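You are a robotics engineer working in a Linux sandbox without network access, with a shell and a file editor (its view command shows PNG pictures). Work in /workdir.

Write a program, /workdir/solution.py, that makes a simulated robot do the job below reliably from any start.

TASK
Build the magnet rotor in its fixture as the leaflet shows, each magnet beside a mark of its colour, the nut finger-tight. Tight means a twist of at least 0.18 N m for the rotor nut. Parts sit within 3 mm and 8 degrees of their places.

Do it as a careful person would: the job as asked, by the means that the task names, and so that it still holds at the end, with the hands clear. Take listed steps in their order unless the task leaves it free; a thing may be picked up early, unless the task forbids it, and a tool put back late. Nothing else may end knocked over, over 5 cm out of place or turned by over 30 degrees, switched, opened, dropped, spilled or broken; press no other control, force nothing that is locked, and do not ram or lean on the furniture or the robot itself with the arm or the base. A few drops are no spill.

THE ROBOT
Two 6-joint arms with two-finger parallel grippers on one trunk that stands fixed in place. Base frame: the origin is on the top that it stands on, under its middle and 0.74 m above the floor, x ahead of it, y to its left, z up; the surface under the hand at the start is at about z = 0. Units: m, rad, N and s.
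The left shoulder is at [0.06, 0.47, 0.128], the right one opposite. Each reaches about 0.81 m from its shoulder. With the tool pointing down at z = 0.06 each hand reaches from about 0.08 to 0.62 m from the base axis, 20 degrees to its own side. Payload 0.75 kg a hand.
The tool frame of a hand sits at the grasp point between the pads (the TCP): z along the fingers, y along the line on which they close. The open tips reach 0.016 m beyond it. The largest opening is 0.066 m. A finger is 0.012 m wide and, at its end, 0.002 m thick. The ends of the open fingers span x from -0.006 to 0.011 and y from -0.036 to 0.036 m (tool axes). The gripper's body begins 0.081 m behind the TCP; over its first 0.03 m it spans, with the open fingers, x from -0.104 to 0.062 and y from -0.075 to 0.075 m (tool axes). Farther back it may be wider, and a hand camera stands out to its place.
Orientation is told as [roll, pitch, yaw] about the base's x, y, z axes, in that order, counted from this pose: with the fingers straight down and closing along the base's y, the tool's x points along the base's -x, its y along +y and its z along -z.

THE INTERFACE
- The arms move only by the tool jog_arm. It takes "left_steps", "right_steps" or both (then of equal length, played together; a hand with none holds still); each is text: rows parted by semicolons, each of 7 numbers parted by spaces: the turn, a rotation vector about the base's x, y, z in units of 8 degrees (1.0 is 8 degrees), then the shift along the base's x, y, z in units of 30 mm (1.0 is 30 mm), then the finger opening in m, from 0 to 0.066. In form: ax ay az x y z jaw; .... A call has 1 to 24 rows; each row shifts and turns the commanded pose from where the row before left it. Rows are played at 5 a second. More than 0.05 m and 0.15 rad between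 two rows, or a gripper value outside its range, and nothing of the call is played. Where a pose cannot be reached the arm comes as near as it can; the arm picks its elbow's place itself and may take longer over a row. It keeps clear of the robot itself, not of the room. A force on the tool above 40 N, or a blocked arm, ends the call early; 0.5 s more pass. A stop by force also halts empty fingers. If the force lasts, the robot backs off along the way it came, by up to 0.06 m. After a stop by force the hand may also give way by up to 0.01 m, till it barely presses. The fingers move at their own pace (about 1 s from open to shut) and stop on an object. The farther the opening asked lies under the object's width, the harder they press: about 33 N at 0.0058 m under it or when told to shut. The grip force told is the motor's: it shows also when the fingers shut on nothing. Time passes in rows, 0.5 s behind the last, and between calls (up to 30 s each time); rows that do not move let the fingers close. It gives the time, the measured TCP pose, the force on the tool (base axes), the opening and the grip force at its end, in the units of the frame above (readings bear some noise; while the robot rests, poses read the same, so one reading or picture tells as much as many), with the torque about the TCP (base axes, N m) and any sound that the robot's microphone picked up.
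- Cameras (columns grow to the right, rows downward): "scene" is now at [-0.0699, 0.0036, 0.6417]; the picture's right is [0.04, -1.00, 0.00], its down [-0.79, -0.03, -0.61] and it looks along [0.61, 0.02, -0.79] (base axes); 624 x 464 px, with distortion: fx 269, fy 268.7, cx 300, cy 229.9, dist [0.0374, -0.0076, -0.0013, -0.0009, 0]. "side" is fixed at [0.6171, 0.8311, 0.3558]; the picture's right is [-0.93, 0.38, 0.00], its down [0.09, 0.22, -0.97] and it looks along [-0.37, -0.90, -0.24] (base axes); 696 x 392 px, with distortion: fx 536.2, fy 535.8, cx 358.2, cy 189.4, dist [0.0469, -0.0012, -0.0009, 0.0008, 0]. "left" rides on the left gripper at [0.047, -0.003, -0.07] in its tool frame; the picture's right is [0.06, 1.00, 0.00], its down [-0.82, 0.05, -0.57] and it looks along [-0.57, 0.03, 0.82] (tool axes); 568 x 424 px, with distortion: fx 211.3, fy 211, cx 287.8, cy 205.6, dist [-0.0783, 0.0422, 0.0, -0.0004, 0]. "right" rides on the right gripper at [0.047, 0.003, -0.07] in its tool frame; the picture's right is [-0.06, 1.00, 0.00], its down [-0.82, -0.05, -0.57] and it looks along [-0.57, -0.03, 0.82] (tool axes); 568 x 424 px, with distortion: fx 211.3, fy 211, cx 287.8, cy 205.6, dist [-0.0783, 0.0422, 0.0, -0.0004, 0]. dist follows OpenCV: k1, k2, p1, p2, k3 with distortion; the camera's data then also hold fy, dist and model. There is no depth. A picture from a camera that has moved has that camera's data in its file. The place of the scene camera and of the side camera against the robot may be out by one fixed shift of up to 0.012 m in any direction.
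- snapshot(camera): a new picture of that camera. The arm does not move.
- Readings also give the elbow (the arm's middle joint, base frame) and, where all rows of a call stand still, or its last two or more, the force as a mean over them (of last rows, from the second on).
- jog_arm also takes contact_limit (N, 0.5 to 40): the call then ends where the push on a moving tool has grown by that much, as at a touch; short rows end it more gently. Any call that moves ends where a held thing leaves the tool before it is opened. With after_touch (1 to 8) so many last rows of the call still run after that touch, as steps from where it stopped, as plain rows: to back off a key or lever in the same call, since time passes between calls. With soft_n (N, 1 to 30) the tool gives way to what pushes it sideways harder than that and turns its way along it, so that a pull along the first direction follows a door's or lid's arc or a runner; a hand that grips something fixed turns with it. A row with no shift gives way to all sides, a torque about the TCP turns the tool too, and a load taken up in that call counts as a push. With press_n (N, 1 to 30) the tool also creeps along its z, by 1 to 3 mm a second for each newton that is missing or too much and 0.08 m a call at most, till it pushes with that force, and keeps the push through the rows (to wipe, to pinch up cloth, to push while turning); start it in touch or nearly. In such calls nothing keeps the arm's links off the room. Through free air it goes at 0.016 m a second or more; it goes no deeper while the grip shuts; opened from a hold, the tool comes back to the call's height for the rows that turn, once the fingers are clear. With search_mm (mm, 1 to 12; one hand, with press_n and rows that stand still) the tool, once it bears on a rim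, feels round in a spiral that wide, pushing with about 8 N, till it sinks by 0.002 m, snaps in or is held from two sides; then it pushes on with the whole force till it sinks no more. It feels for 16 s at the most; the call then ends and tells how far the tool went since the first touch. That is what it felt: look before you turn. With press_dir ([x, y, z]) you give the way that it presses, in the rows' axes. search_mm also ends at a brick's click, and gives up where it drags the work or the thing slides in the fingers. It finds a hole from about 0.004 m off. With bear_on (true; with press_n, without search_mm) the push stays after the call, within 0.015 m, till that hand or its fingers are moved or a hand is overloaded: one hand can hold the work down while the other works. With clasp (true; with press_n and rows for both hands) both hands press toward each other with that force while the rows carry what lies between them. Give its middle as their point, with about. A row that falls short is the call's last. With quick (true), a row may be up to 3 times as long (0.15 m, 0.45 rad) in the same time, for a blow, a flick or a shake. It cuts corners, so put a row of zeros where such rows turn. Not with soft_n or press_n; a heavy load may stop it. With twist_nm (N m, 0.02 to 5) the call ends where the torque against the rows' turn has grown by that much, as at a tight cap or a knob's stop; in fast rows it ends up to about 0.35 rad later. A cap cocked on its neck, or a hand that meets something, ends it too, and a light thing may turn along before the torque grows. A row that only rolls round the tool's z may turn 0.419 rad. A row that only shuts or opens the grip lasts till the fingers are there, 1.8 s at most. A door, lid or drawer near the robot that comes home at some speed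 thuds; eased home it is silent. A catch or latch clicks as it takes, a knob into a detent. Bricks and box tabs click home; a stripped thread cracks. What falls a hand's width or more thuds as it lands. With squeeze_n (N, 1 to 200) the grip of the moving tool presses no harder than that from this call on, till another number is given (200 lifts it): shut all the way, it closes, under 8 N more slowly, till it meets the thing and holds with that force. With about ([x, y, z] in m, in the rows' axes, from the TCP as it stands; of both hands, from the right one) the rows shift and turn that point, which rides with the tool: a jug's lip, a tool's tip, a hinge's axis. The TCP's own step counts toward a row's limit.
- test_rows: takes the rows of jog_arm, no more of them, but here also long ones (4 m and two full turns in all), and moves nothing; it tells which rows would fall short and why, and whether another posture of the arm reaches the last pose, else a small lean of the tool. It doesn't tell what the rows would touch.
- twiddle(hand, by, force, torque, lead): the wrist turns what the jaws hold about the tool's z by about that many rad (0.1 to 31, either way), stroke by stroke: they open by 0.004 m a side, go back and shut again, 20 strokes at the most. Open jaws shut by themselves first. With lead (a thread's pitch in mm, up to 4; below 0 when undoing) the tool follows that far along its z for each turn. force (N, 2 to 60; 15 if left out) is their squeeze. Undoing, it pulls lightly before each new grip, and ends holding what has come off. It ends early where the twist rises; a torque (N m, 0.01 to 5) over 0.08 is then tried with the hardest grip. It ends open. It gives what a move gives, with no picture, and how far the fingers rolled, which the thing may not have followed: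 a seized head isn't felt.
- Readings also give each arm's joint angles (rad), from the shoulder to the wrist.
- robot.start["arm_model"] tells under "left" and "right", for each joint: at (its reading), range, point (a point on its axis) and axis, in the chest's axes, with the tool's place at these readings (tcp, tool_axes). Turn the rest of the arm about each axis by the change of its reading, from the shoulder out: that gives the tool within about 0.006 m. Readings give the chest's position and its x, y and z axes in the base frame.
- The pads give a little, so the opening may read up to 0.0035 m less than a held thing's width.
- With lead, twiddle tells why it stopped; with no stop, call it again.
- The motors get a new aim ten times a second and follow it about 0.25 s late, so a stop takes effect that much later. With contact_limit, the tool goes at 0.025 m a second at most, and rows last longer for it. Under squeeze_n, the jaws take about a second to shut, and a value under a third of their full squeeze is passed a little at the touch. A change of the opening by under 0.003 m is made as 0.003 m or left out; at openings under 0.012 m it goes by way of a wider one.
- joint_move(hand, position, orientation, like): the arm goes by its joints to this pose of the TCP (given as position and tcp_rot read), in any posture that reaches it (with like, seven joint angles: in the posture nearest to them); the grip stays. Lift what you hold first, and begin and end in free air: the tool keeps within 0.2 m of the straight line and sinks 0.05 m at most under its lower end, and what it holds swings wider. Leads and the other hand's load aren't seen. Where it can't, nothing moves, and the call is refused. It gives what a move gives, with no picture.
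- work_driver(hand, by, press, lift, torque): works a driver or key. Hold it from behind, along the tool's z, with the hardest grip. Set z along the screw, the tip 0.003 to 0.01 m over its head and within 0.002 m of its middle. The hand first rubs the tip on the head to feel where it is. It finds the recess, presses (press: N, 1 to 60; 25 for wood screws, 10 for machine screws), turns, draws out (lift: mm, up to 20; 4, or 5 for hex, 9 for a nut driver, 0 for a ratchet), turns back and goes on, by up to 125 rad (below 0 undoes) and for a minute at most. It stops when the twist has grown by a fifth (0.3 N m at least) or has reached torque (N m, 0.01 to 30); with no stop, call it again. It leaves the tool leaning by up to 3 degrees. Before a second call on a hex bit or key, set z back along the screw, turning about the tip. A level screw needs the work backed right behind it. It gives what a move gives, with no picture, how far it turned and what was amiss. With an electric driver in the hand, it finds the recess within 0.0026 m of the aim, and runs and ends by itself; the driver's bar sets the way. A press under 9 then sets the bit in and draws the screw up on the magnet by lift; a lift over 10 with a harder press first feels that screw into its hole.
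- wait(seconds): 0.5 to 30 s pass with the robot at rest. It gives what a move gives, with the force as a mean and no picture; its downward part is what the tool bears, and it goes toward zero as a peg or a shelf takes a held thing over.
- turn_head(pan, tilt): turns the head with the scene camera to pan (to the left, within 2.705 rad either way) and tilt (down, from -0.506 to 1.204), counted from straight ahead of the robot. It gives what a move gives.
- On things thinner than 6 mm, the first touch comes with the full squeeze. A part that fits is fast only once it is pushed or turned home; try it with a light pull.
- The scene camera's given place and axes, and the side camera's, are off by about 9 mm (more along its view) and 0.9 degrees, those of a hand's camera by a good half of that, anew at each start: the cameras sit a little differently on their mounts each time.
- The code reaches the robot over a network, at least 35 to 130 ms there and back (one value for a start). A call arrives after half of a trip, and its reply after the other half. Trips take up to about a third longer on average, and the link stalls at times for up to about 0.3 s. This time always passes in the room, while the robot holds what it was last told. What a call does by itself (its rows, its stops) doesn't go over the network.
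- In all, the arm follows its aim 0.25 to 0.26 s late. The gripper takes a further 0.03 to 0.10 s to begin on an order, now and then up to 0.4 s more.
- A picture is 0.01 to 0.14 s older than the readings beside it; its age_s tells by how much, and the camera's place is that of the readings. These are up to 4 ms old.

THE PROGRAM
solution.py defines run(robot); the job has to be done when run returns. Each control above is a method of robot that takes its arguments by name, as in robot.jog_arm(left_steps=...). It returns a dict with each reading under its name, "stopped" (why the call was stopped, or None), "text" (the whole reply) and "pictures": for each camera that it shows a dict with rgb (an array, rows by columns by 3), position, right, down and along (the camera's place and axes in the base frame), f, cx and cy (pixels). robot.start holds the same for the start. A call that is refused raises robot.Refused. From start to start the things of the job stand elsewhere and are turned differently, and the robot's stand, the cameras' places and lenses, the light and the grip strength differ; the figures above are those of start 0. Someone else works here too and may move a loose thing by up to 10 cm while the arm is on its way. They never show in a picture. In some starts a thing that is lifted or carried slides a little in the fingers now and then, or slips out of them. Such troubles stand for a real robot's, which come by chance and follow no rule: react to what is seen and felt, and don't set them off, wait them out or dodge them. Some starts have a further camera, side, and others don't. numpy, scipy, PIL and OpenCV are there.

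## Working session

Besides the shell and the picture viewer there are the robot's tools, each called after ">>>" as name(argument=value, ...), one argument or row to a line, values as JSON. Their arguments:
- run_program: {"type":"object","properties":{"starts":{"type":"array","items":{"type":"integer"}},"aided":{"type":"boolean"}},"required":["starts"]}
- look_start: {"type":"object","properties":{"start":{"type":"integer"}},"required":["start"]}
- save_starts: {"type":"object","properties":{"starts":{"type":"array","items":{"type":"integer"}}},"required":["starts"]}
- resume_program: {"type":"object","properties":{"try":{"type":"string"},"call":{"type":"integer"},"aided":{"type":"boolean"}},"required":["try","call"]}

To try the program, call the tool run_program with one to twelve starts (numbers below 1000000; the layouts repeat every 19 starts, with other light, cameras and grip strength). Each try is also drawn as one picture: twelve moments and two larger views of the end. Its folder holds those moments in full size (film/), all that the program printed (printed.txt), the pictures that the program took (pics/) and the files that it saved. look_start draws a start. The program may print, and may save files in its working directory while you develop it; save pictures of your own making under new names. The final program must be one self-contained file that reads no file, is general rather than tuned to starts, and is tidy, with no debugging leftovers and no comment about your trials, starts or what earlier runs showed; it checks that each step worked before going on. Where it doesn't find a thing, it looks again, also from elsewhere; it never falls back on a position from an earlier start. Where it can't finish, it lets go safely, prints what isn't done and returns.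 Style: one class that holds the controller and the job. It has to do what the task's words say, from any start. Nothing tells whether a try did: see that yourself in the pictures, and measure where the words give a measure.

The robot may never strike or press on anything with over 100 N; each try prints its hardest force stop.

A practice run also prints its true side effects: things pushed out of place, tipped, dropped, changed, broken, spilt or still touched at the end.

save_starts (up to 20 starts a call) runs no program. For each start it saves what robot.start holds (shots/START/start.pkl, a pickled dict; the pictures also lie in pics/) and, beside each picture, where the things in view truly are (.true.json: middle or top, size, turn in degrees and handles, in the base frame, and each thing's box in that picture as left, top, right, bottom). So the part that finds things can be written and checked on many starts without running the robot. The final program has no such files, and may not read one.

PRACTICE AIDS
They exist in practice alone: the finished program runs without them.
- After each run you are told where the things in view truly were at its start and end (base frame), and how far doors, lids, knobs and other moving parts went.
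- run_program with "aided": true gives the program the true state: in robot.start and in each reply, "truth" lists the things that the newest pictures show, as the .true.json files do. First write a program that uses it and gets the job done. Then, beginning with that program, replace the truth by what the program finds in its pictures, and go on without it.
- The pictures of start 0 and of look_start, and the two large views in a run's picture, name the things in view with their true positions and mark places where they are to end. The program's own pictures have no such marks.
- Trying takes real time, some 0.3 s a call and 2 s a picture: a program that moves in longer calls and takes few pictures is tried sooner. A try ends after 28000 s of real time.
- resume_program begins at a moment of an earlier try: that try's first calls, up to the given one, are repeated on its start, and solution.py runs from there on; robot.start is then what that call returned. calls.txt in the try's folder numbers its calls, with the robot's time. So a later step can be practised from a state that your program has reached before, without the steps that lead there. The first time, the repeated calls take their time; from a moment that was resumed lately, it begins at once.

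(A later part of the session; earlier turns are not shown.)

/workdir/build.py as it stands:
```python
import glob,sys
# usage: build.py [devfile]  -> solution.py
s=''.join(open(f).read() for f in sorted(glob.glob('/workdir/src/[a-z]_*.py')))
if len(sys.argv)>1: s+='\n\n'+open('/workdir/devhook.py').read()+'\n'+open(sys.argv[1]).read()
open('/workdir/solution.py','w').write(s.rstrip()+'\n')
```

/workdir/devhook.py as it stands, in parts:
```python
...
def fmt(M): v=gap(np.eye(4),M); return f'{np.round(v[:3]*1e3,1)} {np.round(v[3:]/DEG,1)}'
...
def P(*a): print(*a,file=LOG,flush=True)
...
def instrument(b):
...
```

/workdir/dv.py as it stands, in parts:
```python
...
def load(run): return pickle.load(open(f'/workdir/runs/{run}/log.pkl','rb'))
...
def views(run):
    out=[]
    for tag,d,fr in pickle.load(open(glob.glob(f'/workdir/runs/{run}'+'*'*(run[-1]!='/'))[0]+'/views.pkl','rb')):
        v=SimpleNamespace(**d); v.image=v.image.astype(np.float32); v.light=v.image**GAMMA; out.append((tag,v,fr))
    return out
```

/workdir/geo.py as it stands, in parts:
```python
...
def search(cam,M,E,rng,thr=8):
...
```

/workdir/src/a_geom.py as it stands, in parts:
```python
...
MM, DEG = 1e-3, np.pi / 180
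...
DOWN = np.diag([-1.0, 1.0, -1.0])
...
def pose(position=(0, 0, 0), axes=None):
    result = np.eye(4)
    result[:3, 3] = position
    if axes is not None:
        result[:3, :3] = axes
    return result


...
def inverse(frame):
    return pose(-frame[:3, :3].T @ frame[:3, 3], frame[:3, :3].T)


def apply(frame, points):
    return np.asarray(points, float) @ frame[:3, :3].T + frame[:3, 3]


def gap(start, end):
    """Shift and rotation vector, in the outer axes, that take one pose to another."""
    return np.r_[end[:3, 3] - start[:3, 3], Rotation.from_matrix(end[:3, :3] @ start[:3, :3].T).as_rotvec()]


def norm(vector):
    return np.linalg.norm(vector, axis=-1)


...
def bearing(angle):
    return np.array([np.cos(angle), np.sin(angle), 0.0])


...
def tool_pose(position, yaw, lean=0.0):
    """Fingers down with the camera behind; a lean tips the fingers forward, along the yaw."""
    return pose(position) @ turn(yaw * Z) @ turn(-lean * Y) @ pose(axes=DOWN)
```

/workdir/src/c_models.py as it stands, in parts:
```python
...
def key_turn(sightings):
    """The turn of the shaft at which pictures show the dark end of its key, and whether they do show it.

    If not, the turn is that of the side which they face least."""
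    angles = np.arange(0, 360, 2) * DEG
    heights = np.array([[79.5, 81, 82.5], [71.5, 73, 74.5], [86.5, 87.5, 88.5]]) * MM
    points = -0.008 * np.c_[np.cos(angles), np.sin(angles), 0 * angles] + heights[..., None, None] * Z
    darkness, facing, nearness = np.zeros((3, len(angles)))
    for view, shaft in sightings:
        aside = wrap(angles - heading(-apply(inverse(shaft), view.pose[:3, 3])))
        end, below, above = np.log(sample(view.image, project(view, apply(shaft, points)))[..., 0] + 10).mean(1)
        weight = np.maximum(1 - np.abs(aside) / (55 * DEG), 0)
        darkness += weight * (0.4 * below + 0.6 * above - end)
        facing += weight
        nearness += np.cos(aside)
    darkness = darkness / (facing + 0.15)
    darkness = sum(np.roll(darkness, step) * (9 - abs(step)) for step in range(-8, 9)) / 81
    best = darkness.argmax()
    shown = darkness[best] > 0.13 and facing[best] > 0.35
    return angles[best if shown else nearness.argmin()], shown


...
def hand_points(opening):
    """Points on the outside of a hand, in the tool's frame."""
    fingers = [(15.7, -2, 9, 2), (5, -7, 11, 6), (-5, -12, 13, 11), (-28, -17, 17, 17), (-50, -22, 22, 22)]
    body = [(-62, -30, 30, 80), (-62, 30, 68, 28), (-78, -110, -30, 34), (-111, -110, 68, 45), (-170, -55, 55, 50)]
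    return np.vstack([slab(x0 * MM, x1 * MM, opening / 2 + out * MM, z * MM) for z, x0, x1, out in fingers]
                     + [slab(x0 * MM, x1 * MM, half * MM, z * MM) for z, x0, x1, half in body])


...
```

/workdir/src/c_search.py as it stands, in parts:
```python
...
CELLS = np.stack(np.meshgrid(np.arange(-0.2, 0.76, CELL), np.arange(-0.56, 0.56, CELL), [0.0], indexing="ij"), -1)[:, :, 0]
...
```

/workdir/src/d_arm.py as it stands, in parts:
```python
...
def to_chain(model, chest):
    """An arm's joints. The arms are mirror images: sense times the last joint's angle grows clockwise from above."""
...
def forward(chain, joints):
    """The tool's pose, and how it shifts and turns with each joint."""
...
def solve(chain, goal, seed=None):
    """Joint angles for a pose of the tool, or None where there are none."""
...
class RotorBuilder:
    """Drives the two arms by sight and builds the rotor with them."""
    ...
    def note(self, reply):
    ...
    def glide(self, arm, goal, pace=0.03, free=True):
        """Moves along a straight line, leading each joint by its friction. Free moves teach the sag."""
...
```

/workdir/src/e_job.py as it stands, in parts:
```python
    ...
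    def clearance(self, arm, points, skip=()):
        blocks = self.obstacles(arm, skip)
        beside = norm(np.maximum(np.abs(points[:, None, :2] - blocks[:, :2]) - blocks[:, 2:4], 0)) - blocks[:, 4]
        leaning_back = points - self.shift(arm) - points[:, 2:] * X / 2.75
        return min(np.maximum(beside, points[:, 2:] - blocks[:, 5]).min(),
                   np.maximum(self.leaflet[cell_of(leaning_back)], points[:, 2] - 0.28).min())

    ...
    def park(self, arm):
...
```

```bash
cd /workdir && cat runs/026_start0/log.txt | cut -c1-260
```

```text
0,0,0 x2 {} [0.3307 0.0185 0.0516] [0.836 0.848 1.468] [-2.3, -5.2, -10.4] 309.9 
0,0,8 x6 {} [0.3311 0.0198 0.1004] [0.833 0.691 1.627] [-3.7, -6.8, -10.7] 311.7 
0,0,0 x3 {} [0.3311 0.0197 0.101 ] [0.833 0.689 1.628] [-3.5, -7.4, -10.2] 312.9 
0,0,-2 x10 {'contact_limit': 0.5} [0.3305 0.0196 0.1   ] [0.833 0.693 1.628] [2.9, 5.5, -0.5] 314.0 stopped in row 2 (right hand): the force on the tool changed by as much as was asked; the commanded pose now lies on the row's line, as far along as t
578
right_finger_force: 33.0
right_joint angles: [1.07, 0.833, 0.0, 0.693, -0.009, 1.628, -0.955]
right_elbow: [0.186, -0.2399, 0.2861]
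right joints allow a turn about the tool's z of: [4.014, -2.094]
chest position: [-0.0001, -0.0, 0.1281]
chest axes: [[1.0, 0.0, -0.0001], [0.0, 1.0, 0.0], [0.0001, 0.0, 1.0]]
head pan, tilt: [0.0, 1.1]
stopped in row 2 (right hand): the force on the tool changed by as much as was asked; the commanded pose now lies on the row's line, as far along as the tool got
0,0,0 x3 {} [0.3305 0.0196 0.0996] [0.833 0.693 1.628] [1.5, 4.8, -1.1] 315.3 
0,0,2 x10 {'contact_limit': 0.5} [0.3304 0.0191 0.096 ] [0.833 0.705 1.62 ] [-3.0, -6.7, -5.6] 316.3 stopped in row 2 (right hand): the force on the tool changed by as much as was asked; the commanded pose now lies on the row's line, as far along as t
0,0,0 x3 {} [0.3304 0.0191 0.0959] [0.833 0.705 1.62 ] [-4.0, -8.9, -6.0] 317.5 
0,0,8 x3 {} [0.3302 0.0188 0.1198] [0.846 0.599 1.712] [-12.1, -21.7, -10.1] 318.7 
-0.5,-1,0 x2 {} [0.3297 0.0181 0.1143] [0.848 0.614 1.705] [7.7, 14.9, -1.1] 319.7 
-0.5,-1,0 x2 {} [0.3283 0.0152 0.1046] [0.848 0.646 1.691] [14.0, 26.6, -2.1] 320.8 
-0.5,-1,0 x2 {} [0.3272 0.0136 0.1028] [0.834 0.681 1.674] [15.7, 28.2, -3.3] 321.8 
-0.5,-1,0 x2 {} [0.3265 0.0118 0.1032] [0.822 0.702 1.665] [15.5, 28.4, -2.8] 322.8 
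-0.5,-1,0 x2 {} [0.3254 0.0099 0.1035] [0.808 0.726 1.655] [15.2, 27.9, -2.9] 323.8 
-0.5,-1,0 x2 {} [0.3242 0.0081 0.1035] [0.794 0.754 1.642] [15.4, 28.0, -2.7] 324.9 
-0.5,-1,0 x2 {} [0.3229 0.0056 0.1033] [0.777 0.785 1.627] [15.0, 26.7, -3.6] 325.9 
-0.5,-1,0 x2 {} [0.3222 0.0043 0.1039] [0.768 0.799 1.62 ] [14.8, 26.4, -3.0] 326.9 
-0.5,-1,0 x2 {} [0.3208 0.0019 0.104 ] [0.752 0.827 1.607] [14.4, 25.4, -4.5] 327.9 
-0.5,-1,0 x2 {} [ 0.3199 -0.0001  0.1047] [0.74  0.848 1.6  ] [13.6, 25.2, -2.8] 328.9 
0,0,0 x3 {} [ 0.3199 -0.0002  0.105 ] [0.738 0.848 1.599] [12.7, 24.7, -4.2] 330.2 
-2,-4,0 x2 {} [ 0.3157 -0.0078  0.1054] [0.695 0.929 1.564] [12.9, 22.5, -3.9] 331.2 
-2,-4,0 x2 {} [ 0.3112 -0.0159  0.1067] [0.649 1.005 1.532] [11.6, 23.1, -4.8] 332.2 
-2,-4,0 x2 {} [ 0.307  -0.0233  0.1079] [0.609 1.07  1.506] [10.7, 21.3, -3.8] 333.2 
-2,-4,0 x2 {} [ 0.3039 -0.0314  0.1083] [0.574 1.129 1.48 ] [10.8, 20.3, -4.1] 334.3 
4,8,0 x6 {} [0.3294 0.0142 0.1204] [0.812 0.663 1.682] [-11.5, -21.3, -9.6] 336.1 
-14,-26,0 x6 {} [ 0.3186 -0.0042  0.0762] [0.789 0.857 1.602] [-9.1, -16.6, -5.1] 337.2 stopped in row 3 (right hand): the force on the tool passed its limit at 40 N (the readings are from after the stop); the commanded pose is now the me
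14,26,0 x6 {} [0.3355 0.0261 0.0749] [1.105 0.25  1.888] [-4.3, -6.1, -4.6] 338.3 
-14,-26,14 x6 {} [0.327  0.0116 0.0261] [1.066 0.501 1.78 ] [-7.1, -13.1, -0.6] 339.4 stopped in row 2 (right hand): the force on the tool passed its limit at 40 N (the readings are from after the stop); the commanded pose is now the me
```

```bash
cd /workdir && grep -n -A40 '===== nut' runs/023_start1/log.txt | cut -c1-330 | head -60; python - <<'EOF'
from dv import *
s=pickle.load(open('shots/0/start.pkl','rb'))
for side in ('left','right'): print(np.round(s['arm_model'][side]['range'],2).tolist())
print(np.round(s['arm_model']['right']['point'],3).tolist(), s['arm_model']['right']['at'])
EOF
```

```text
220:===== nut None
221-678 survey fixture[156  62] tray[ 123 -144] stand[138 230] nut[104 -42]
222-678 plan_pick nut left direct=True lean 0
223-695 travel miss [ 0.  -8.2 50.3]
224-695 sight #124 l nut_edges q0.61 [-1.1 -4.6  0.9] [1.1 0.5 0. ]
225-695 plan_pick nut left direct=True lean 0
226-713 travel miss [  3.1 -16.9  15.5]
227-739 sight #125 l nut_edges q0.91 [-1.1  1.  -0.9] [-0.2 -1.  -0.2]
228-746 sight #126 l nut_edges q0.95 [ 3.2 -0.5  0.1] [0.3 2.6 0.4]
229-752 sink None (6.5,-31.1,37.6|13) (-1.5,-15.1,41.1|14) (-1.9,-7.4,43.0|14) (-2.4,-3.9,44.0|13) (-2.2,-2.0,44.3|13) F38 e0.03
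230-760 sink None (-2.2,-2.0,44.3|13) (-1.7,-1.1,44.8|14) (-1.7,-1.1,44.8|14) (1.4,-0.3,44.4|14) (1.4,-0.2,44.4|13) (1.4,-0.2,44.4|14) (1.4,-0.2,44.4|14) (0.2,-0.2,44.7|14) (0.1,-0.2,44.7|14) F37 e0.04
231-!!!!! the left arm cannot reach [ 0.105 -0.064  0.074] ['fp2', 'fit_part', 'fetch', 'pick_loose', 'take', 'let_go', 'glide', 'track']
232:===== nut None
233-!!!!! the left arm was stopped: stopped in row 18 (left hand): the arm was blocked; the commanded pose is now the measured one ['fp2', 'fit_part', 'fetch', 'g', 'survey', 'overviews', 'park', 'g', 'travel', 'glide', 'play']
234:===== nut None
235-!!!!! the left arm was stopped: stopped in row 18 (left hand): the force on the tool passed its limit at 40 N (the readings are from after the stop); the commanded pose is now the measured one ['fp2', 'fit_part', 'fetch', 'g', 'survey', 'overviews', 'park', 'g', 'travel', 'glide', 'play']
236:===== nut None
237-812 travel miss [-22.9 -25.2  -3.9]
238-815 survey fixture[156  62] tray[ 123 -144] stand[138 230] nut[104 -42]
239-815 plan_pick nut left direct=True lean 0
240-831 travel miss [  6.4 -10.1 -20.1]
241-831 sight #127 l nut_edges q0.68 [ 0.4 -0.7 -0.1] [-0.5 -0.4 -0. ]
242-831 plan_pick nut left direct=True lean 0
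243-838 travel miss [ -4.5 -52.8 -15.9]
244-!!!!! the left arm was stopped: stopped in row 4 (left hand): the force on the tool passed its limit at 56 N (the readings are from after the stop); the commanded pose is now the measured one ['fp2', 'fit_part', 'fetch', 'pick_loose', 'take', 'settle', 'glide', 'play']
245-Traceback (most recent call last):
246-  File "solution.py", line 1571, in run
247-    try: b.build()
248-         ~~~~~~~^^
249-  File "solution.py", line 1492, in build
250-    raise Trouble(f"the {name} could not be fitted")
251-<run_path>.Trouble: the nut could not be fitted
252-
[[-3.05, 3.05], [-1.82, 1.22], [0.0, 0.0], [0.03, 3.11], [-3.05, 3.05], [-1.83, 2.2], [-3.05, 3.05]]
[[-3.05, 3.05], [-1.82, 1.22], [0.0, 0.0], [0.03, 3.11], [-3.05, 3.05], [-1.83, 2.2], [-3.05, 3.05]]
[[0.06, -0.47, -0.048], [0.06, -0.47, 0.0], [0.06, -0.47, 0.0], [0.058, -0.47, 0.306], [0.249, -0.43, 0.352], [0.344, -0.409, 0.374], [0.343, -0.41, 0.27]] [0.21084, -0.20124, 0.0, 1.54165, -0.00209, 1.81322, 0.21066]
```

View /workdir/runs/023_start1/film.png

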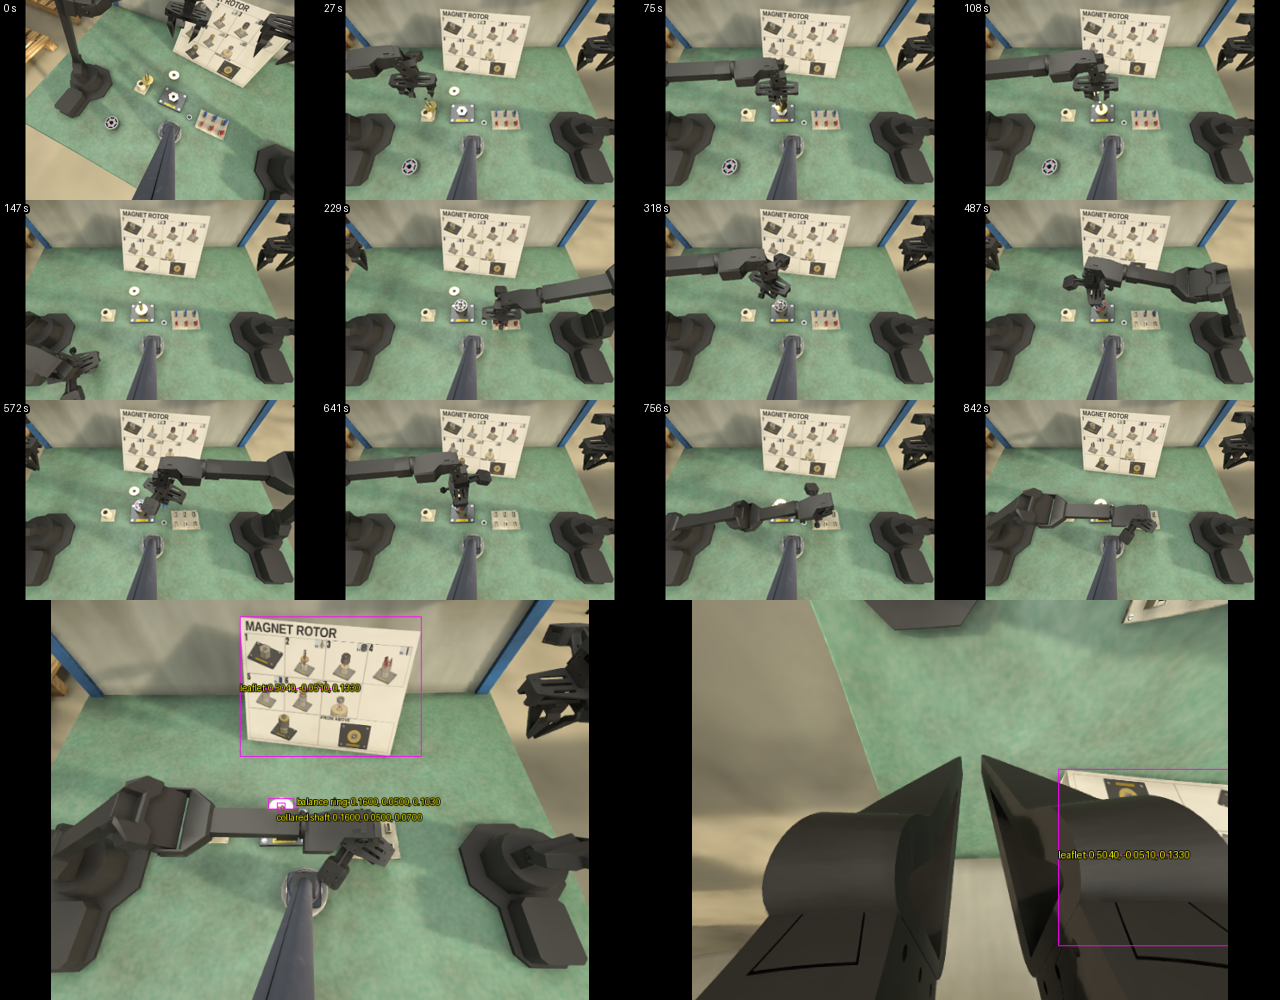

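```bash
cd /workdir && cat > d10.py <<'EOF'
def run(robot):
    b=RotorBuilder(robot); instrument(b); b.note(robot.start)
    b.leaflet=np.ones(CELLS.shape[:2]); b.places={'fixture':np.array([.5,.5,0])}
    for arm in b.arms: arm.errors[12:14]=.5; b.park(arm)
    arm=b.arms[1]; first=True
    def rows(frames):
        last=forward(arm.chain,arm.aim)[0]; out=[]
        for f in frames:
            s=gap(last,f); last=f; out.append(' '.join(f'{v:.4f}' for v in (*s[3:]/(8*DEG),*s[:3]/.03,0.066)))
        return ';'.join(out)
    for y,z in ((-0.03,0.16),(0.05,0.16),(0.0,0.03),(0.12,0.16)):
      for yaw in (-150,-120,-90,-60,-30,0,30,60,90):
        fr=[tool_pose([.25,.2,z],yaw*DEG/2),tool_pose([.22,y,z],yaw*DEG)]+[tool_pose([x,y,z],yaw*DEG) for x in np.arange(.2,-.01,-.01)]
        r=robot.test_rows(left_steps=rows(fr))
        if first: P({k:v for k,v in r.items() if k!='pictures'}); first=False
        P(y,z,yaw,[round(b.clearance(arm,apply(f,hand_points(.066)),('fixture',))*1e3) for f in fr[2:]],r['text'][:420].replace('\n',' | '))
EOF
python build.py d10.py
```

```text
(no output)
```

>>> run_program(
  starts=[1],
  aided=true,
)

```text
start 1: the program ran to its end; ended at 20 s after 44 calls; force stops 0; side effects: none; picture: runs/027_start1/film.png
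truly, at the start (base frame, m): collared shaft middle [0.179, 0.198, 0.066], turned -153.0 degrees; rotor core middle [-0.075, 0.245, 0.02], turned 172.0 degrees; red magnet middle [0.099, -0.116, 0.026], turned -90.0 degrees; blue magnet middle [0.151, -0.116, 0.026], turned -90.0 degrees; red magnet middle [0.099, -0.16, 0.026], turned -90.0 degrees; blue magnet middle [0.151, -0.16, 0.026], turned -90.0 degrees; red magnet middle [0.099, -0.204, 0.026], turned -90.0 degrees; blue magnet middle [0.151, -0.204, 0.026], turned -90.0 degrees; balance ring middle [0.29, 0.099, 0.005], turned -122.0 degrees; rotor nut middle [0.109, -0.056, 0.006], turned -108.0 degrees; leaflet middle [0.501, -0.052, 0.133], turned -99.0 degrees
truly, at the end (base frame, m): collared shaft middle [0.179, 0.198, 0.066], turned -153.0 degrees; rotor core middle [-0.075, 0.245, 0.02], turned 172.0 degrees; red magnet middle [0.099, -0.116, 0.026], turned -90.0 degrees; blue magnet middle [0.151, -0.116, 0.026], turned -90.0 degrees; red magnet middle [0.099, -0.16, 0.026], turned -90.0 degrees; blue magnet middle [0.151, -0.16, 0.026], turned -90.0 degrees; red magnet middle [0.099, -0.204, 0.026], turned -90.0 degrees; blue magnet middle [0.151, -0.204, 0.026], turned -90.0 degrees; balance ring middle [0.29, 0.099, 0.005], turned -122.0 degrees; rotor nut middle [0.109, -0.056, 0.006], turned -108.0 degrees
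```

```bash
cd /workdir && head -5 runs/027_start1/log.txt | cut -c1-1500
```

```text
{'stopped': None, 'text': "left hand would fall short: row 21, 22, 23 (row 21: the arm would meet the robot's body; short by 0.008 m and 0.0 rad; no clear posture reaches the last pose from here)", 'left hand would fall short': "row 21, 22, 23 (row 21: the arm would meet the robot's body; short by 0.008 m and 0.0 rad; no clear posture reaches the last pose from here)", 'truth': [{'name': 'collared shaft', 'centre': [0.179, 0.198, 0.066], 'size': [0.056, 0.056, 0.12], 'yaw': -153.0, 'tilt': 0, 'foot_top_z': [0.006, 0.126]}, {'name': 'rotor core', 'centre': [-0.075, 0.245, 0.02], 'size': [0.058, 0.058, 0.04], 'yaw': 172.0, 'tilt': 0, 'foot_top_z': [0.0, 0.04]}, {'name': 'red magnet', 'centre': [0.099, -0.116, 0.026], 'size': [0.005, 0.018, 0.04], 'yaw': -90.0, 'tilt': 0, 'foot_top_z': [0.006, 0.046]}, {'name': 'blue magnet', 'centre': [0.151, -0.116, 0.026], 'size': [0.005, 0.018, 0.04], 'yaw': -90.0, 'tilt': 0, 'foot_top_z': [0.006, 0.046]}, {'name': 'red magnet', 'centre': [0.099, -0.16, 0.026], 'size': [0.005, 0.018, 0.04], 'yaw': -90.0, 'tilt': 0, 'foot_top_z': [0.006, 0.046]}, {'name': 'blue magnet', 'centre': [0.151, -0.16, 0.026], 'size': [0.005, 0.018, 0.04], 'yaw': -90.0, 'tilt': 0, 'foot_top_z': [0.006, 0.046]}, {'name': 'red magnet', 'centre': [0.099, -0.204, 0.026], 'size': [0.005, 0.018, 0.04], 'yaw': -90.0, 'tilt': 0, 'foot_top_z': [0.006, 0.046]}, {'name': 'blue magnet', 'centre': [0.151, -0.204, 0.026], 'size': [0.005, 0.018, 0.04], 'yaw': -90.0, 'tilt': 0, 'foo
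-0.03 0.16 -150 [88, 79, 70, 61, 53, 46, 39, 33, 29, 24, 19, 14, 6, -1, -6, -12, -16, -16, -17, -19, -17] left hand would fall short: row 21, 22, 23 (row 21: the arm would meet the robot's body; short by 0.008 m and 0.0 rad; no clear posture reaches the last pose from here)
-0.03 0.16 -120 [105, 98, 92, 82, 72, 62, 53, 43, 33, 24, 15, 6, -2, -11, -14, -14, -15, -16, -20, -19, -16] left hand would fall short: row 20, 21, 22, 23 (row 20: the arm would meet the robot's body; short by 0.012 m and 0.0 rad; no clear posture reaches the last pose from here)
-0.03 0.16 -90 [106, 98, 92, 82, 75, 65, 55, 45, 35, 25, 15, 5, -5, -15, -15, -20, -16, -14, -19, -17, -19] left hand would fall short: row 20, 21, 22, 23 (row 20: the arm would meet the robot's body; short by 0.009 m and 0.0 rad; no clear posture reaches the last pose from here)
-0.03 0.16 -60 [109, 99, 96, 87, 77, 72, 62, 52, 42, 32, 23, 13, 3, -6, -13, -14, -19, -13, -18, -20, -16] left hand would fall short: row 23 (row 23: the arm would meet the robot's body; short by 0.005 m and 0.0 rad; no clear posture reaches the last pose from here; it does with the tool turned by [0.07, 0.244, 0.0] rad about the base axes)
```

```bash
cd /workdir && python - <<'EOF'
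import re
for l in open('runs/027_start1/log.txt').readlines()[1:]:
    m=re.match(r'(\S+) (\S+) (\S+) \[(.*?)\] (.*)',l); c=eval('['+m[4]+']'); t=m[5]
    r=re.search(r'\(row (\d+): ([^;]*)',t)
    print(m[1],m[2],m[3],(f'x={0.2-0.01*(int(r[1])-3):.2f} mine {c[int(r[1])-3] if int(r[1])>2 else None} {r[2][14:]}' if r else t[:60]), 'mine<12 at x=%.2f'%(0.2-0.01*next((i for i,v in enumerate(c) if v<12),99)))
EOF
```

```text
-0.03 0.16 -150 x=0.02 mine -17 meet the robot's body mine<12 at x=0.08
-0.03 0.16 -120 x=0.03 mine -16 meet the robot's body mine<12 at x=0.09
-0.03 0.16 -90 x=0.03 mine -14 meet the robot's body mine<12 at x=0.09
-0.03 0.16 -60 x=0.00 mine -16 meet the robot's body mine<12 at x=0.08
-0.03 0.16 -30 x=0.02 mine -16 meet the robot's body mine<12 at x=0.08
-0.03 0.16 0 x=0.00 mine -18 meet the robot's body mine<12 at x=0.08
-0.03 0.16 30 x=0.03 mine -16 meet the robot's body mine<12 at x=0.08
-0.03 0.16 60 x=0.04 mine -15 meet the robot's body mine<12 at x=0.09
-0.03 0.16 90 x=0.09 mine 5  end (1 is at the shoulder) mine<12 at x=0.09
0.05 0.16 -150 x=0.05 mine -16 meet the robot's body mine<12 at x=0.11
0.05 0.16 -120 x=0.01 mine -16 meet the robot's body mine<12 at x=0.10
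0.05 0.16 -90 every row is in reach mine<12 at x=0.08
0.05 0.16 -60 x=0.02 mine -16 meet the robot's body mine<12 at x=0.08
0.05 0.16 -30 x=0.02 mine -15 meet the robot's body mine<12 at x=0.08
0.05 0.16 0 x=0.00 mine -19 meet the robot's body mine<12 at x=0.08
0.05 0.16 30 x=0.01 mine -15 meet the robot's body mine<12 at x=0.07
0.05 0.16 60 x=0.00 mine -15 meet the robot's body mine<12 at x=0.08
0.05 0.16 90 x=0.08 mine 5  end (1 is at the shoulder) mine<12 at x=0.08
0.0 0.03 -150 x=0.07 mine -13 meet the robot's body mine<12 at x=0.12
0.0 0.03 -120 x=0.09 mine -10 meet the robot's body mine<12 at x=0.13
0.0 0.03 -90 x=0.09 mine -9 meet the robot's body mine<12 at x=0.13
0.0 0.03 -60 x=0.09 mine -10 meet the robot's body mine<12 at x=0.13
0.0 0.03 -30 x=0.07 mine -14 meet the robot's body mine<12 at x=0.12
0.0 0.03 0 x=0.07 mine -3 meet the robot's body mine<12 at x=0.12
0.0 0.03 30 x=0.07 mine -14 meet the robot's body mine<12 at x=0.12
0.0 0.03 60 x=0.09 mine -10 meet the robot's body mine<12 at x=0.13
0.0 0.03 90 x=0.09 mine -9  end (1 is at the shoulder) mine<12 at x=0.13
0.12 0.16 -150 every row is in reach mine<12 at x=0.07
0.12 0.16 -120 every row is in reach mine<12 at x=0.06
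0.12 0.16 -90 every row is in reach mine<12 at x=0.05
0.12 0.16 -60 every row is in reach mine<12 at x=0.00
0.12 0.16 -30 every row is in reach mine<12 at x=-0.79
0.12 0.16 0 every row is in reach mine<12 at x=-0.79
0.12 0.16 30 every row is in reach mine<12 at x=-0.79
0.12 0.16 60 every row is in reach mine<12 at x=-0.79
0.12 0.16 90 x=0.08 mine 52  end (1 is at the shoulder) mine<12 at x=-0.79
```

```bash
cd /workdir && python - <<'EOF'
from dv import *
V=views('023_start1')
for i in range(119,128):
    t,v,fr=V[i]
    print(i,t,[np.round(f,2) if f.ndim==1 else np.round(f[:3,3],3) for f in fr], np.round(fr[-1][:3,2],2), np.round(fr[-1][:3,0],2))
EOF
sed -n 205,222p runs/023_start1/log.txt | cut -c1-250; grep -n -E ' (6[6-9][0-9]|7[01][0-9])\.' runs/023_start1/calls.txt | tr '\n' ';' | cut -c1-1500
```

```text
119 held ring [array([0.157, 0.049, 0.142]), array([0.158, 0.046, 0.159])] [-0.01  0.01 -1.  ] [-0.17  0.99  0.01]
120 rotor_edges8() [array([0.156, 0.049, 0.   ]), array([ 1.35,  0.29,  1.41, -0.03,  1.44, -0.08]), array([0.158, 0.045, 0.158])] [-0.    0.01 -1.  ] [-0.17  0.99  0.01]
121 held ring [array([0.156, 0.047, 0.14 ]), array([0.156, 0.045, 0.157])] [-0.02  0.   -1.  ] [-0.17  0.99  0.01]
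122 rotor_edges8() [array([0.156, 0.05 , 0.   ]), array([ 1.34,  0.29,  1.42, -0.01,  1.43, -0.09]), array([0.157, 0.045, 0.156])] [-0.02  0.   -1.  ] [-0.16  0.99  0.01]
123 rotor_edges81 [array([ 0.155,  0.049, -0.   ]), array([ 1.33,  0.26,  1.43, -0.  ,  1.42, -0.1 ]), array([0.158, 0.047, 0.165])] [-0.02 -0.02 -1.  ] [-0.17  0.99 -0.02]
124 nut_edges [array([ 0.102, -0.059,  0.001]), array([ 1.49,  0.94,  0.08, -0.03,  2.11, -2.72]), array([ 0.102, -0.063,  0.21 ])] [-0.  0. -1.] [ 0.5  -0.87 -0.01]
125 nut_edges [array([ 0.101, -0.059, -0.   ]), array([ 1.49,  1.22,  0.08, -0.03,  1.97, -0.08]), array([ 0.106, -0.093,  0.055])] [-0.01  0.14 -0.99] [-0.02  0.99  0.14]
126 nut_edges [array([ 0.104, -0.059,  0.   ]), array([ 1.48,  1.21,  0.08, -0.03,  1.96, -0.16]), array([ 0.111, -0.094,  0.055])] [-0.01  0.13 -0.99] [0.04 0.99 0.13]
127 nut_edges [array([ 0.104, -0.055, -0.   ]), array([ 1.5 ,  0.68,  0.8 , -0.07,  1.63, -2.83]), array([ 0.107, -0.062,  0.145])] [ 0.05  0.   -1.  ] [ 0.4  -0.92  0.02]
616 plan_pick ring left direct=True lean 0
620 sight #116 l ring_edges q0.85 [-1.1  1.6  1.5] [-1.2 -0.9 -0. ]
622 sight #117 l ring_edges q0.84 [-1.   1.3  0.1] [-1.2 -0.9 -0. ]
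624 sink None (1.4,-0.2,13.0|3) (-0.5,0.0,9.0|4) (-0.2,0.1,6.8|4) F4 e1.67
628 sink None (-0.2,0.1,6.8|4) (-0.2,-0.3,5.3|5) (-0.6,0.2,4.1|4) (-0.7,0.1,1.2|4) (-0.7,0.1,-0.0|4) F4 e1.68
632 held #118 ring q0.73 w55.3 [-0.4  0.9  0.9] [-0.3 -0.6 -0. ]
640 held #119 ring q0.86 w55.3 [ 0.1 -0.1 -0.1] [ 0.9 -0.5 -0. ]
640 sight #120 l rotor_edges8() q0.99 [-0.1 -0.   0.1] [0.1 0.1 0. ]
641 held #121 ring q0.84 w55.3 [0. 0. 0.] [ 0.2 -0.  -0. ]
641 sight #122 l rotor_edges8() q0.99 [0.2 0.1 0.1] [ 0.1  0.  -0.1]
646 sink ring (-0.3,-2.2,41.5|1) (-1.3,0.3,37.2|-1) (-0.2,0.0,37.5|1) (0.0,0.1,36.0|1) (0.0,0.2,34.3|0) F11 e1.45
653 sink ring (0.0,0.2,34.3|0) (0.1,-0.1,33.9|1) (0.3,-0.2,32.9|2) (0.2,0.1,31.3|2) (-0.1,0.4,29.7|1) (-0.2,0.5,28.6|1) (0.1,-0.0,28.1|1) (0.4,0.1,26.3|2) F7 e1.48
663 sink ring (0.4,0.1,26.3|2) (-0.1,0.3,23.0|2) (0.3,0.0,20.7|3) (0.1,0.6,17.3|2) (0.1,0.6,14.0|2) (0.0,0.2,10.9|3) (-0.2,0.7,6.9|2) (-0.0,0.1,4.3|5) (-0.7,0.5,-0.4|3) (-0.2,0.0,-1.1|8) (0.3,-0.3,-1.5|14) F15 e1.55
668 sight #123 l rotor_edges81 q0.92 [-0.7 -0.  -0. ] [-0.1 -0.2  0.2]
668 sight_on_rotor ring h -2.4
===== nut None
678 survey fixture[156  62] tray[ 123 -144] stand[138 230] nut[104 -42]
678 plan_pick nut left direct=True lean 0
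567:567 661.0 s jog_arm;568:568 662.0 s jog_arm;569:569 663.0 s jog_arm;570:570 664.0 s jog_arm;571:571 665.5 s jog_arm;572:572 666.9 s jog_arm;573:573 668.5 s jog_arm;574:574 668.6 s snapshot;575:575 670.2 s jog_arm;576:576 673.5 s jog_arm;577:577 675.4 s jog_arm;578:578 676.8 s jog_arm;579:579 677.9 s turn_head;580:580 678.1 s snapshot;581:581 683.9 s jog_arm;582:582 689.3 s jog_arm;583:583 690.3 s jog_arm;584:584 692.5 s jog_arm;585:585 694.6 s jog_arm;586:586 694.7 s snapshot;587:587 696.3 s jog_arm;588:588 699.5 s jog_arm;589:589 701.8 s jog_arm;590:590 706.2 s jog_arm;591:591 711.6 s jog_arm;592:592 712.9 s jog_arm;593:593 718.3 s jog_arm;594:594 719.4 s jog_arm;
```

```bash
cd /workdir && cat > d10.py <<'EOF'
def run(robot):
    b=RotorBuilder(robot); instrument(b); b.note(robot.start)
    for arm in b.arms:
        P(arm.side,fmt(arm.read@inverse(pose(axes=DOWN))),arm.joints)
        def rows(frames):
            last=forward(arm.chain,arm.aim)[0]; out=[]
            for f in frames:
                s=gap(last,f); last=f; out.append(' '.join(f'{v:.4f}' for v in (*s[3:]/(8*DEG),*s[:3]/.03,0.066)))
            return ';'.join(out)
        for q2 in (1.1,0.7,0.3):
            f0=forward(arm.chain,np.array([0,q2,0.03,0,1.2,0]))[0]; out=np.array([np.sin(q2),0,np.cos(q2)])
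            fr=[forward(arm.chain,np.array([0,q2-.5,1.0,0,1.2,0]))[0]]+[pose(d*MM*out)@f0 for d in range(-8,13,1)]
            r=robot.test_rows(**{arm.side+'_steps':rows(fr)}); P(q2,r['text'][:330])
    r=robot.jog_arm(left_steps='0 0 0 0 0 0 .066;'*4+'0 0 0 0 0 0 .066',right_steps='0 0 0 0 0 0 .066;'*4+'0 0 0 0 0 0 .066')
    P([(k,robot.start[k],r[k]) for k in ('left_position','right_position')])
EOF
python build.py d10.py
```

```text
(no output)
```

>>> run_program(
  starts=[1],
  aided=true,
)

```text
start 1: the program ran to its end; ended at 2 s after 7 calls; force stops 0; side effects: none; picture: runs/028_start1/film.png
truly, at the start (base frame, m): collared shaft middle [0.179, 0.198, 0.066], turned -153.0 degrees; rotor core middle [-0.075, 0.245, 0.02], turned 172.0 degrees; red magnet middle [0.099, -0.116, 0.026], turned -90.0 degrees; blue magnet middle [0.151, -0.116, 0.026], turned -90.0 degrees; red magnet middle [0.099, -0.16, 0.026], turned -90.0 degrees; blue magnet middle [0.151, -0.16, 0.026], turned -90.0 degrees; red magnet middle [0.099, -0.204, 0.026], turned -90.0 degrees; blue magnet middle [0.151, -0.204, 0.026], turned -90.0 degrees; balance ring middle [0.29, 0.099, 0.005], turned -122.0 degrees; rotor nut middle [0.109, -0.056, 0.006], turned -108.0 degrees; leaflet middle [0.501, -0.052, 0.133], turned -99.0 degrees
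truly, at the end (base frame, m): collared shaft middle [0.179, 0.198, 0.066], turned -153.0 degrees; rotor core middle [-0.075, 0.245, 0.02], turned 172.0 degrees; red magnet middle [0.099, -0.116, 0.026], turned -90.0 degrees; blue magnet middle [0.151, -0.116, 0.026], turned -90.0 degrees; red magnet middle [0.099, -0.16, 0.026], turned -90.0 degrees; blue magnet middle [0.151, -0.16, 0.026], turned -90.0 degrees; red magnet middle [0.099, -0.204, 0.026], turned -90.0 degrees; blue magnet middle [0.151, -0.204, 0.026], turned -90.0 degrees; balance ring middle [0.29, 0.099, 0.005], turned -122.0 degrees; rotor nut middle [0.109, -0.056, 0.006], turned -108.0 degrees; leaflet middle [0.501, -0.052, 0.133], turned -99.0 degrees
```

```bash
cd /workdir && cat runs/028_start1/log.txt | cut -c1-400
```

```text
right [ 306.3 -176.1  282.4] [-0.5  0.5  0.2] [0.87272857 0.11176214 1.2490219  0.00166283 1.79387159 0.86837916]
1.1 right hand would fall short: row 15, 16, 17, 18, 19, 20, 21, 22 (row 15: the arm is stretched; short by 0.003 m and 0.0 rad; no clear posture reaches the last pose from here; it does with the tool turned by [0.0, -0.524, 0.0] rad about the base axes)
0.7 right hand would fall short: row 13, 14, 15, 16, 17, 18, 19, 20, 21, 22 (row 13: the arm is stretched; short by 0.003 m and 0.0 rad; no clear posture reaches the last pose from here; it does with the tool turned by [0.0, -0.524, 0.0] rad about the base axes)
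0.3 right hand would fall short: row 11, 12, 13, 14, 15, 16, 17, 18, 19, 20, 21, 22 (row 11: the arm is stretched; short by 0.003 m and 0.0 rad; no clear posture reaches the last pose from here; it does with the tool turned by [0.0, -0.524, 0.0] rad about the base axes)
left [334.6 111.  222.4] [ 0.7  0.6 -0.3] [0.91715431 0.34216261 1.12386554 0.00205249 1.69224496 0.91150292]
1.1 left hand would fall short: row 14, 15, 16, 17, 18, 19, 20, 21, 22 (row 14: the arm is stretched; short by 0.003 m and 0.0 rad; no clear posture reaches the last pose from here; it does with the tool turned by [0.0, -0.524, 0.0] rad about the base axes)
0.7 left hand would fall short: row 12, 13, 14, 15, 16, 17, 18, 19, 20, 21, 22 (row 12: the arm is stretched; short by 0.004 m and 0.0 rad; no clear posture reaches the last pose from here; it does with the tool turned by [0.0, -0.524, 0.0] rad about the base axes)
0.3 left hand would fall short: row 10, 11, 12, 13, 14, 15, 16, 17, 18, 19, 20, 21, 22 (row 10: the arm is stretched; short by 0.004 m and 0.0 rad; no clear posture reaches the last pose from here; it does with the tool turned by [0.0, -0.524, 0.0] rad about the base axes)
[('left_position', [0.3346, 0.111, 0.2224], [0.3346, 0.1111, 0.2225]), ('right_position', [0.3063, -0.1761, 0.2824], [0.3064, -0.176, 0.2824])]
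```

```bash
cd /workdir && for s in 0 1 2 3 4 5; do echo "start $s: $(grep -c surprise runs/023_start$s/log.txt)"; grep -A1 surprise runs/023_start$s/log.txt | grep -v '^--' | paste - - | sed 's/ q0.*//; s/ q1.*//' | tail -4 | cut -c1-200; done; python - <<'EOF'
from dv import *
s=pickle.load(open('shots/1/start.pkl','rb'))
ch=to_chain(s['arm_model']['left'],s['chest position'])
V=views('023_start1')
for i in (120,123,124,127):
    t,v,fr=V[i]; q=fr[1]; qt=solve(ch,fr[2],q)
    print(i,np.round(q,3), None if qt is None else np.round((qt-q)/DEG,1))
for e in (0.6,0.42,.3,.2,.1,.05,0.03,0,-.05,-.1):
    f=forward(ch,np.array([0,.8,e,0,np.pi-.8-e,0]))[0]; print(e,norm(f[:3,3]+.2*Z-ch.points[1]).round(4))
EOF
```

```text
start 0: 0
start 1: 0
start 2: 2
   surprise 25 [ 0.  -0.1 -0.  -0.9  0.6  0. ] now [-0.1 -1.   1.5  3.5  0.9  3.8]	473 sight #102 r core_edges3
   surprise 13 [-0.1  0.3 -0.2  0.2  0.3 -0.3] now [-2.   0.1  0.2  4.4  0.3  1.5]	748 sight #149 r rotor_edges9()
start 3: 0
start 4: 0
start 5: 1
   surprise 19 [-0.2  0.1 -0.1 -0.2  0.2 -1.6] now [-0.2  0.2 -0.  -0.1  0.9 -1.5]	603 sight #111 l rotor_edges81
120 [ 1.347  0.291  1.411 -0.029  1.436 -0.08 ] [-0.1 -0.6  1.2  1.6 -0.1  1.2]
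123 [ 1.333  0.262  1.428 -0.003  1.424 -0.099] [-0.  -0.5  1.1  1.7 -0.   1.4]
124 [ 1.492  0.938  0.078 -0.027  2.111 -2.723] [-0.  -0.   1.2  1.7 -0.2  1.4]
127 [ 1.501  0.68   0.804 -0.074  1.631 -2.827] [-0.  -0.1  1.3  1.5  0.2  1.4]
0.6 0.5938
0.42 0.6023
0.3 0.6053
0.2 0.6062
0.1 0.6055
0.05 0.6046
0.03 0.6041
0 0.6033
-0.05 0.6016
-0.1 0.5996
```

```bash
cd /workdir && cat > d10.py <<'EOF'
def run(robot):
    b=RotorBuilder(robot); instrument(b); b.note(robot.start)
    for arm in b.arms: b.park(arm)
    for arm in b.arms:
        s=np.sign(arm.chain.points[1,1]); d=bearing(-s*68*DEG); sh=arm.chain.points[1]*[1,1,0]
        at=lambda r: tool_pose(sh+r*d+0.17*Z,-s*1.0)
        out=[]
        try:
            b.glide(arm,at(.40)); b.glide(arm,at(.48),.02)
            for r,p in ((.52,.01),(.54,.002),(.53,.001),(.50,.002),(.54,.01),(.515,.005),(.54,.01),(.49,.012),(.54,.01),(.44,.03)):
                b.glide(arm,at(r),p); out.append(f'e{arm.joints[2]:.2f}:{arm.force@d:.0f}')
        except Trouble as t: out.append('STOP')
        P(arm.side[0],' '.join(out),np.round(arm.sag[[1,2,4]],3))
        try: b.glide(arm,at(.44),.002); b.park(arm)
        except Trouble: P('stuck'); return
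EOF
python build.py d10.py
```

```text
(no output)
```

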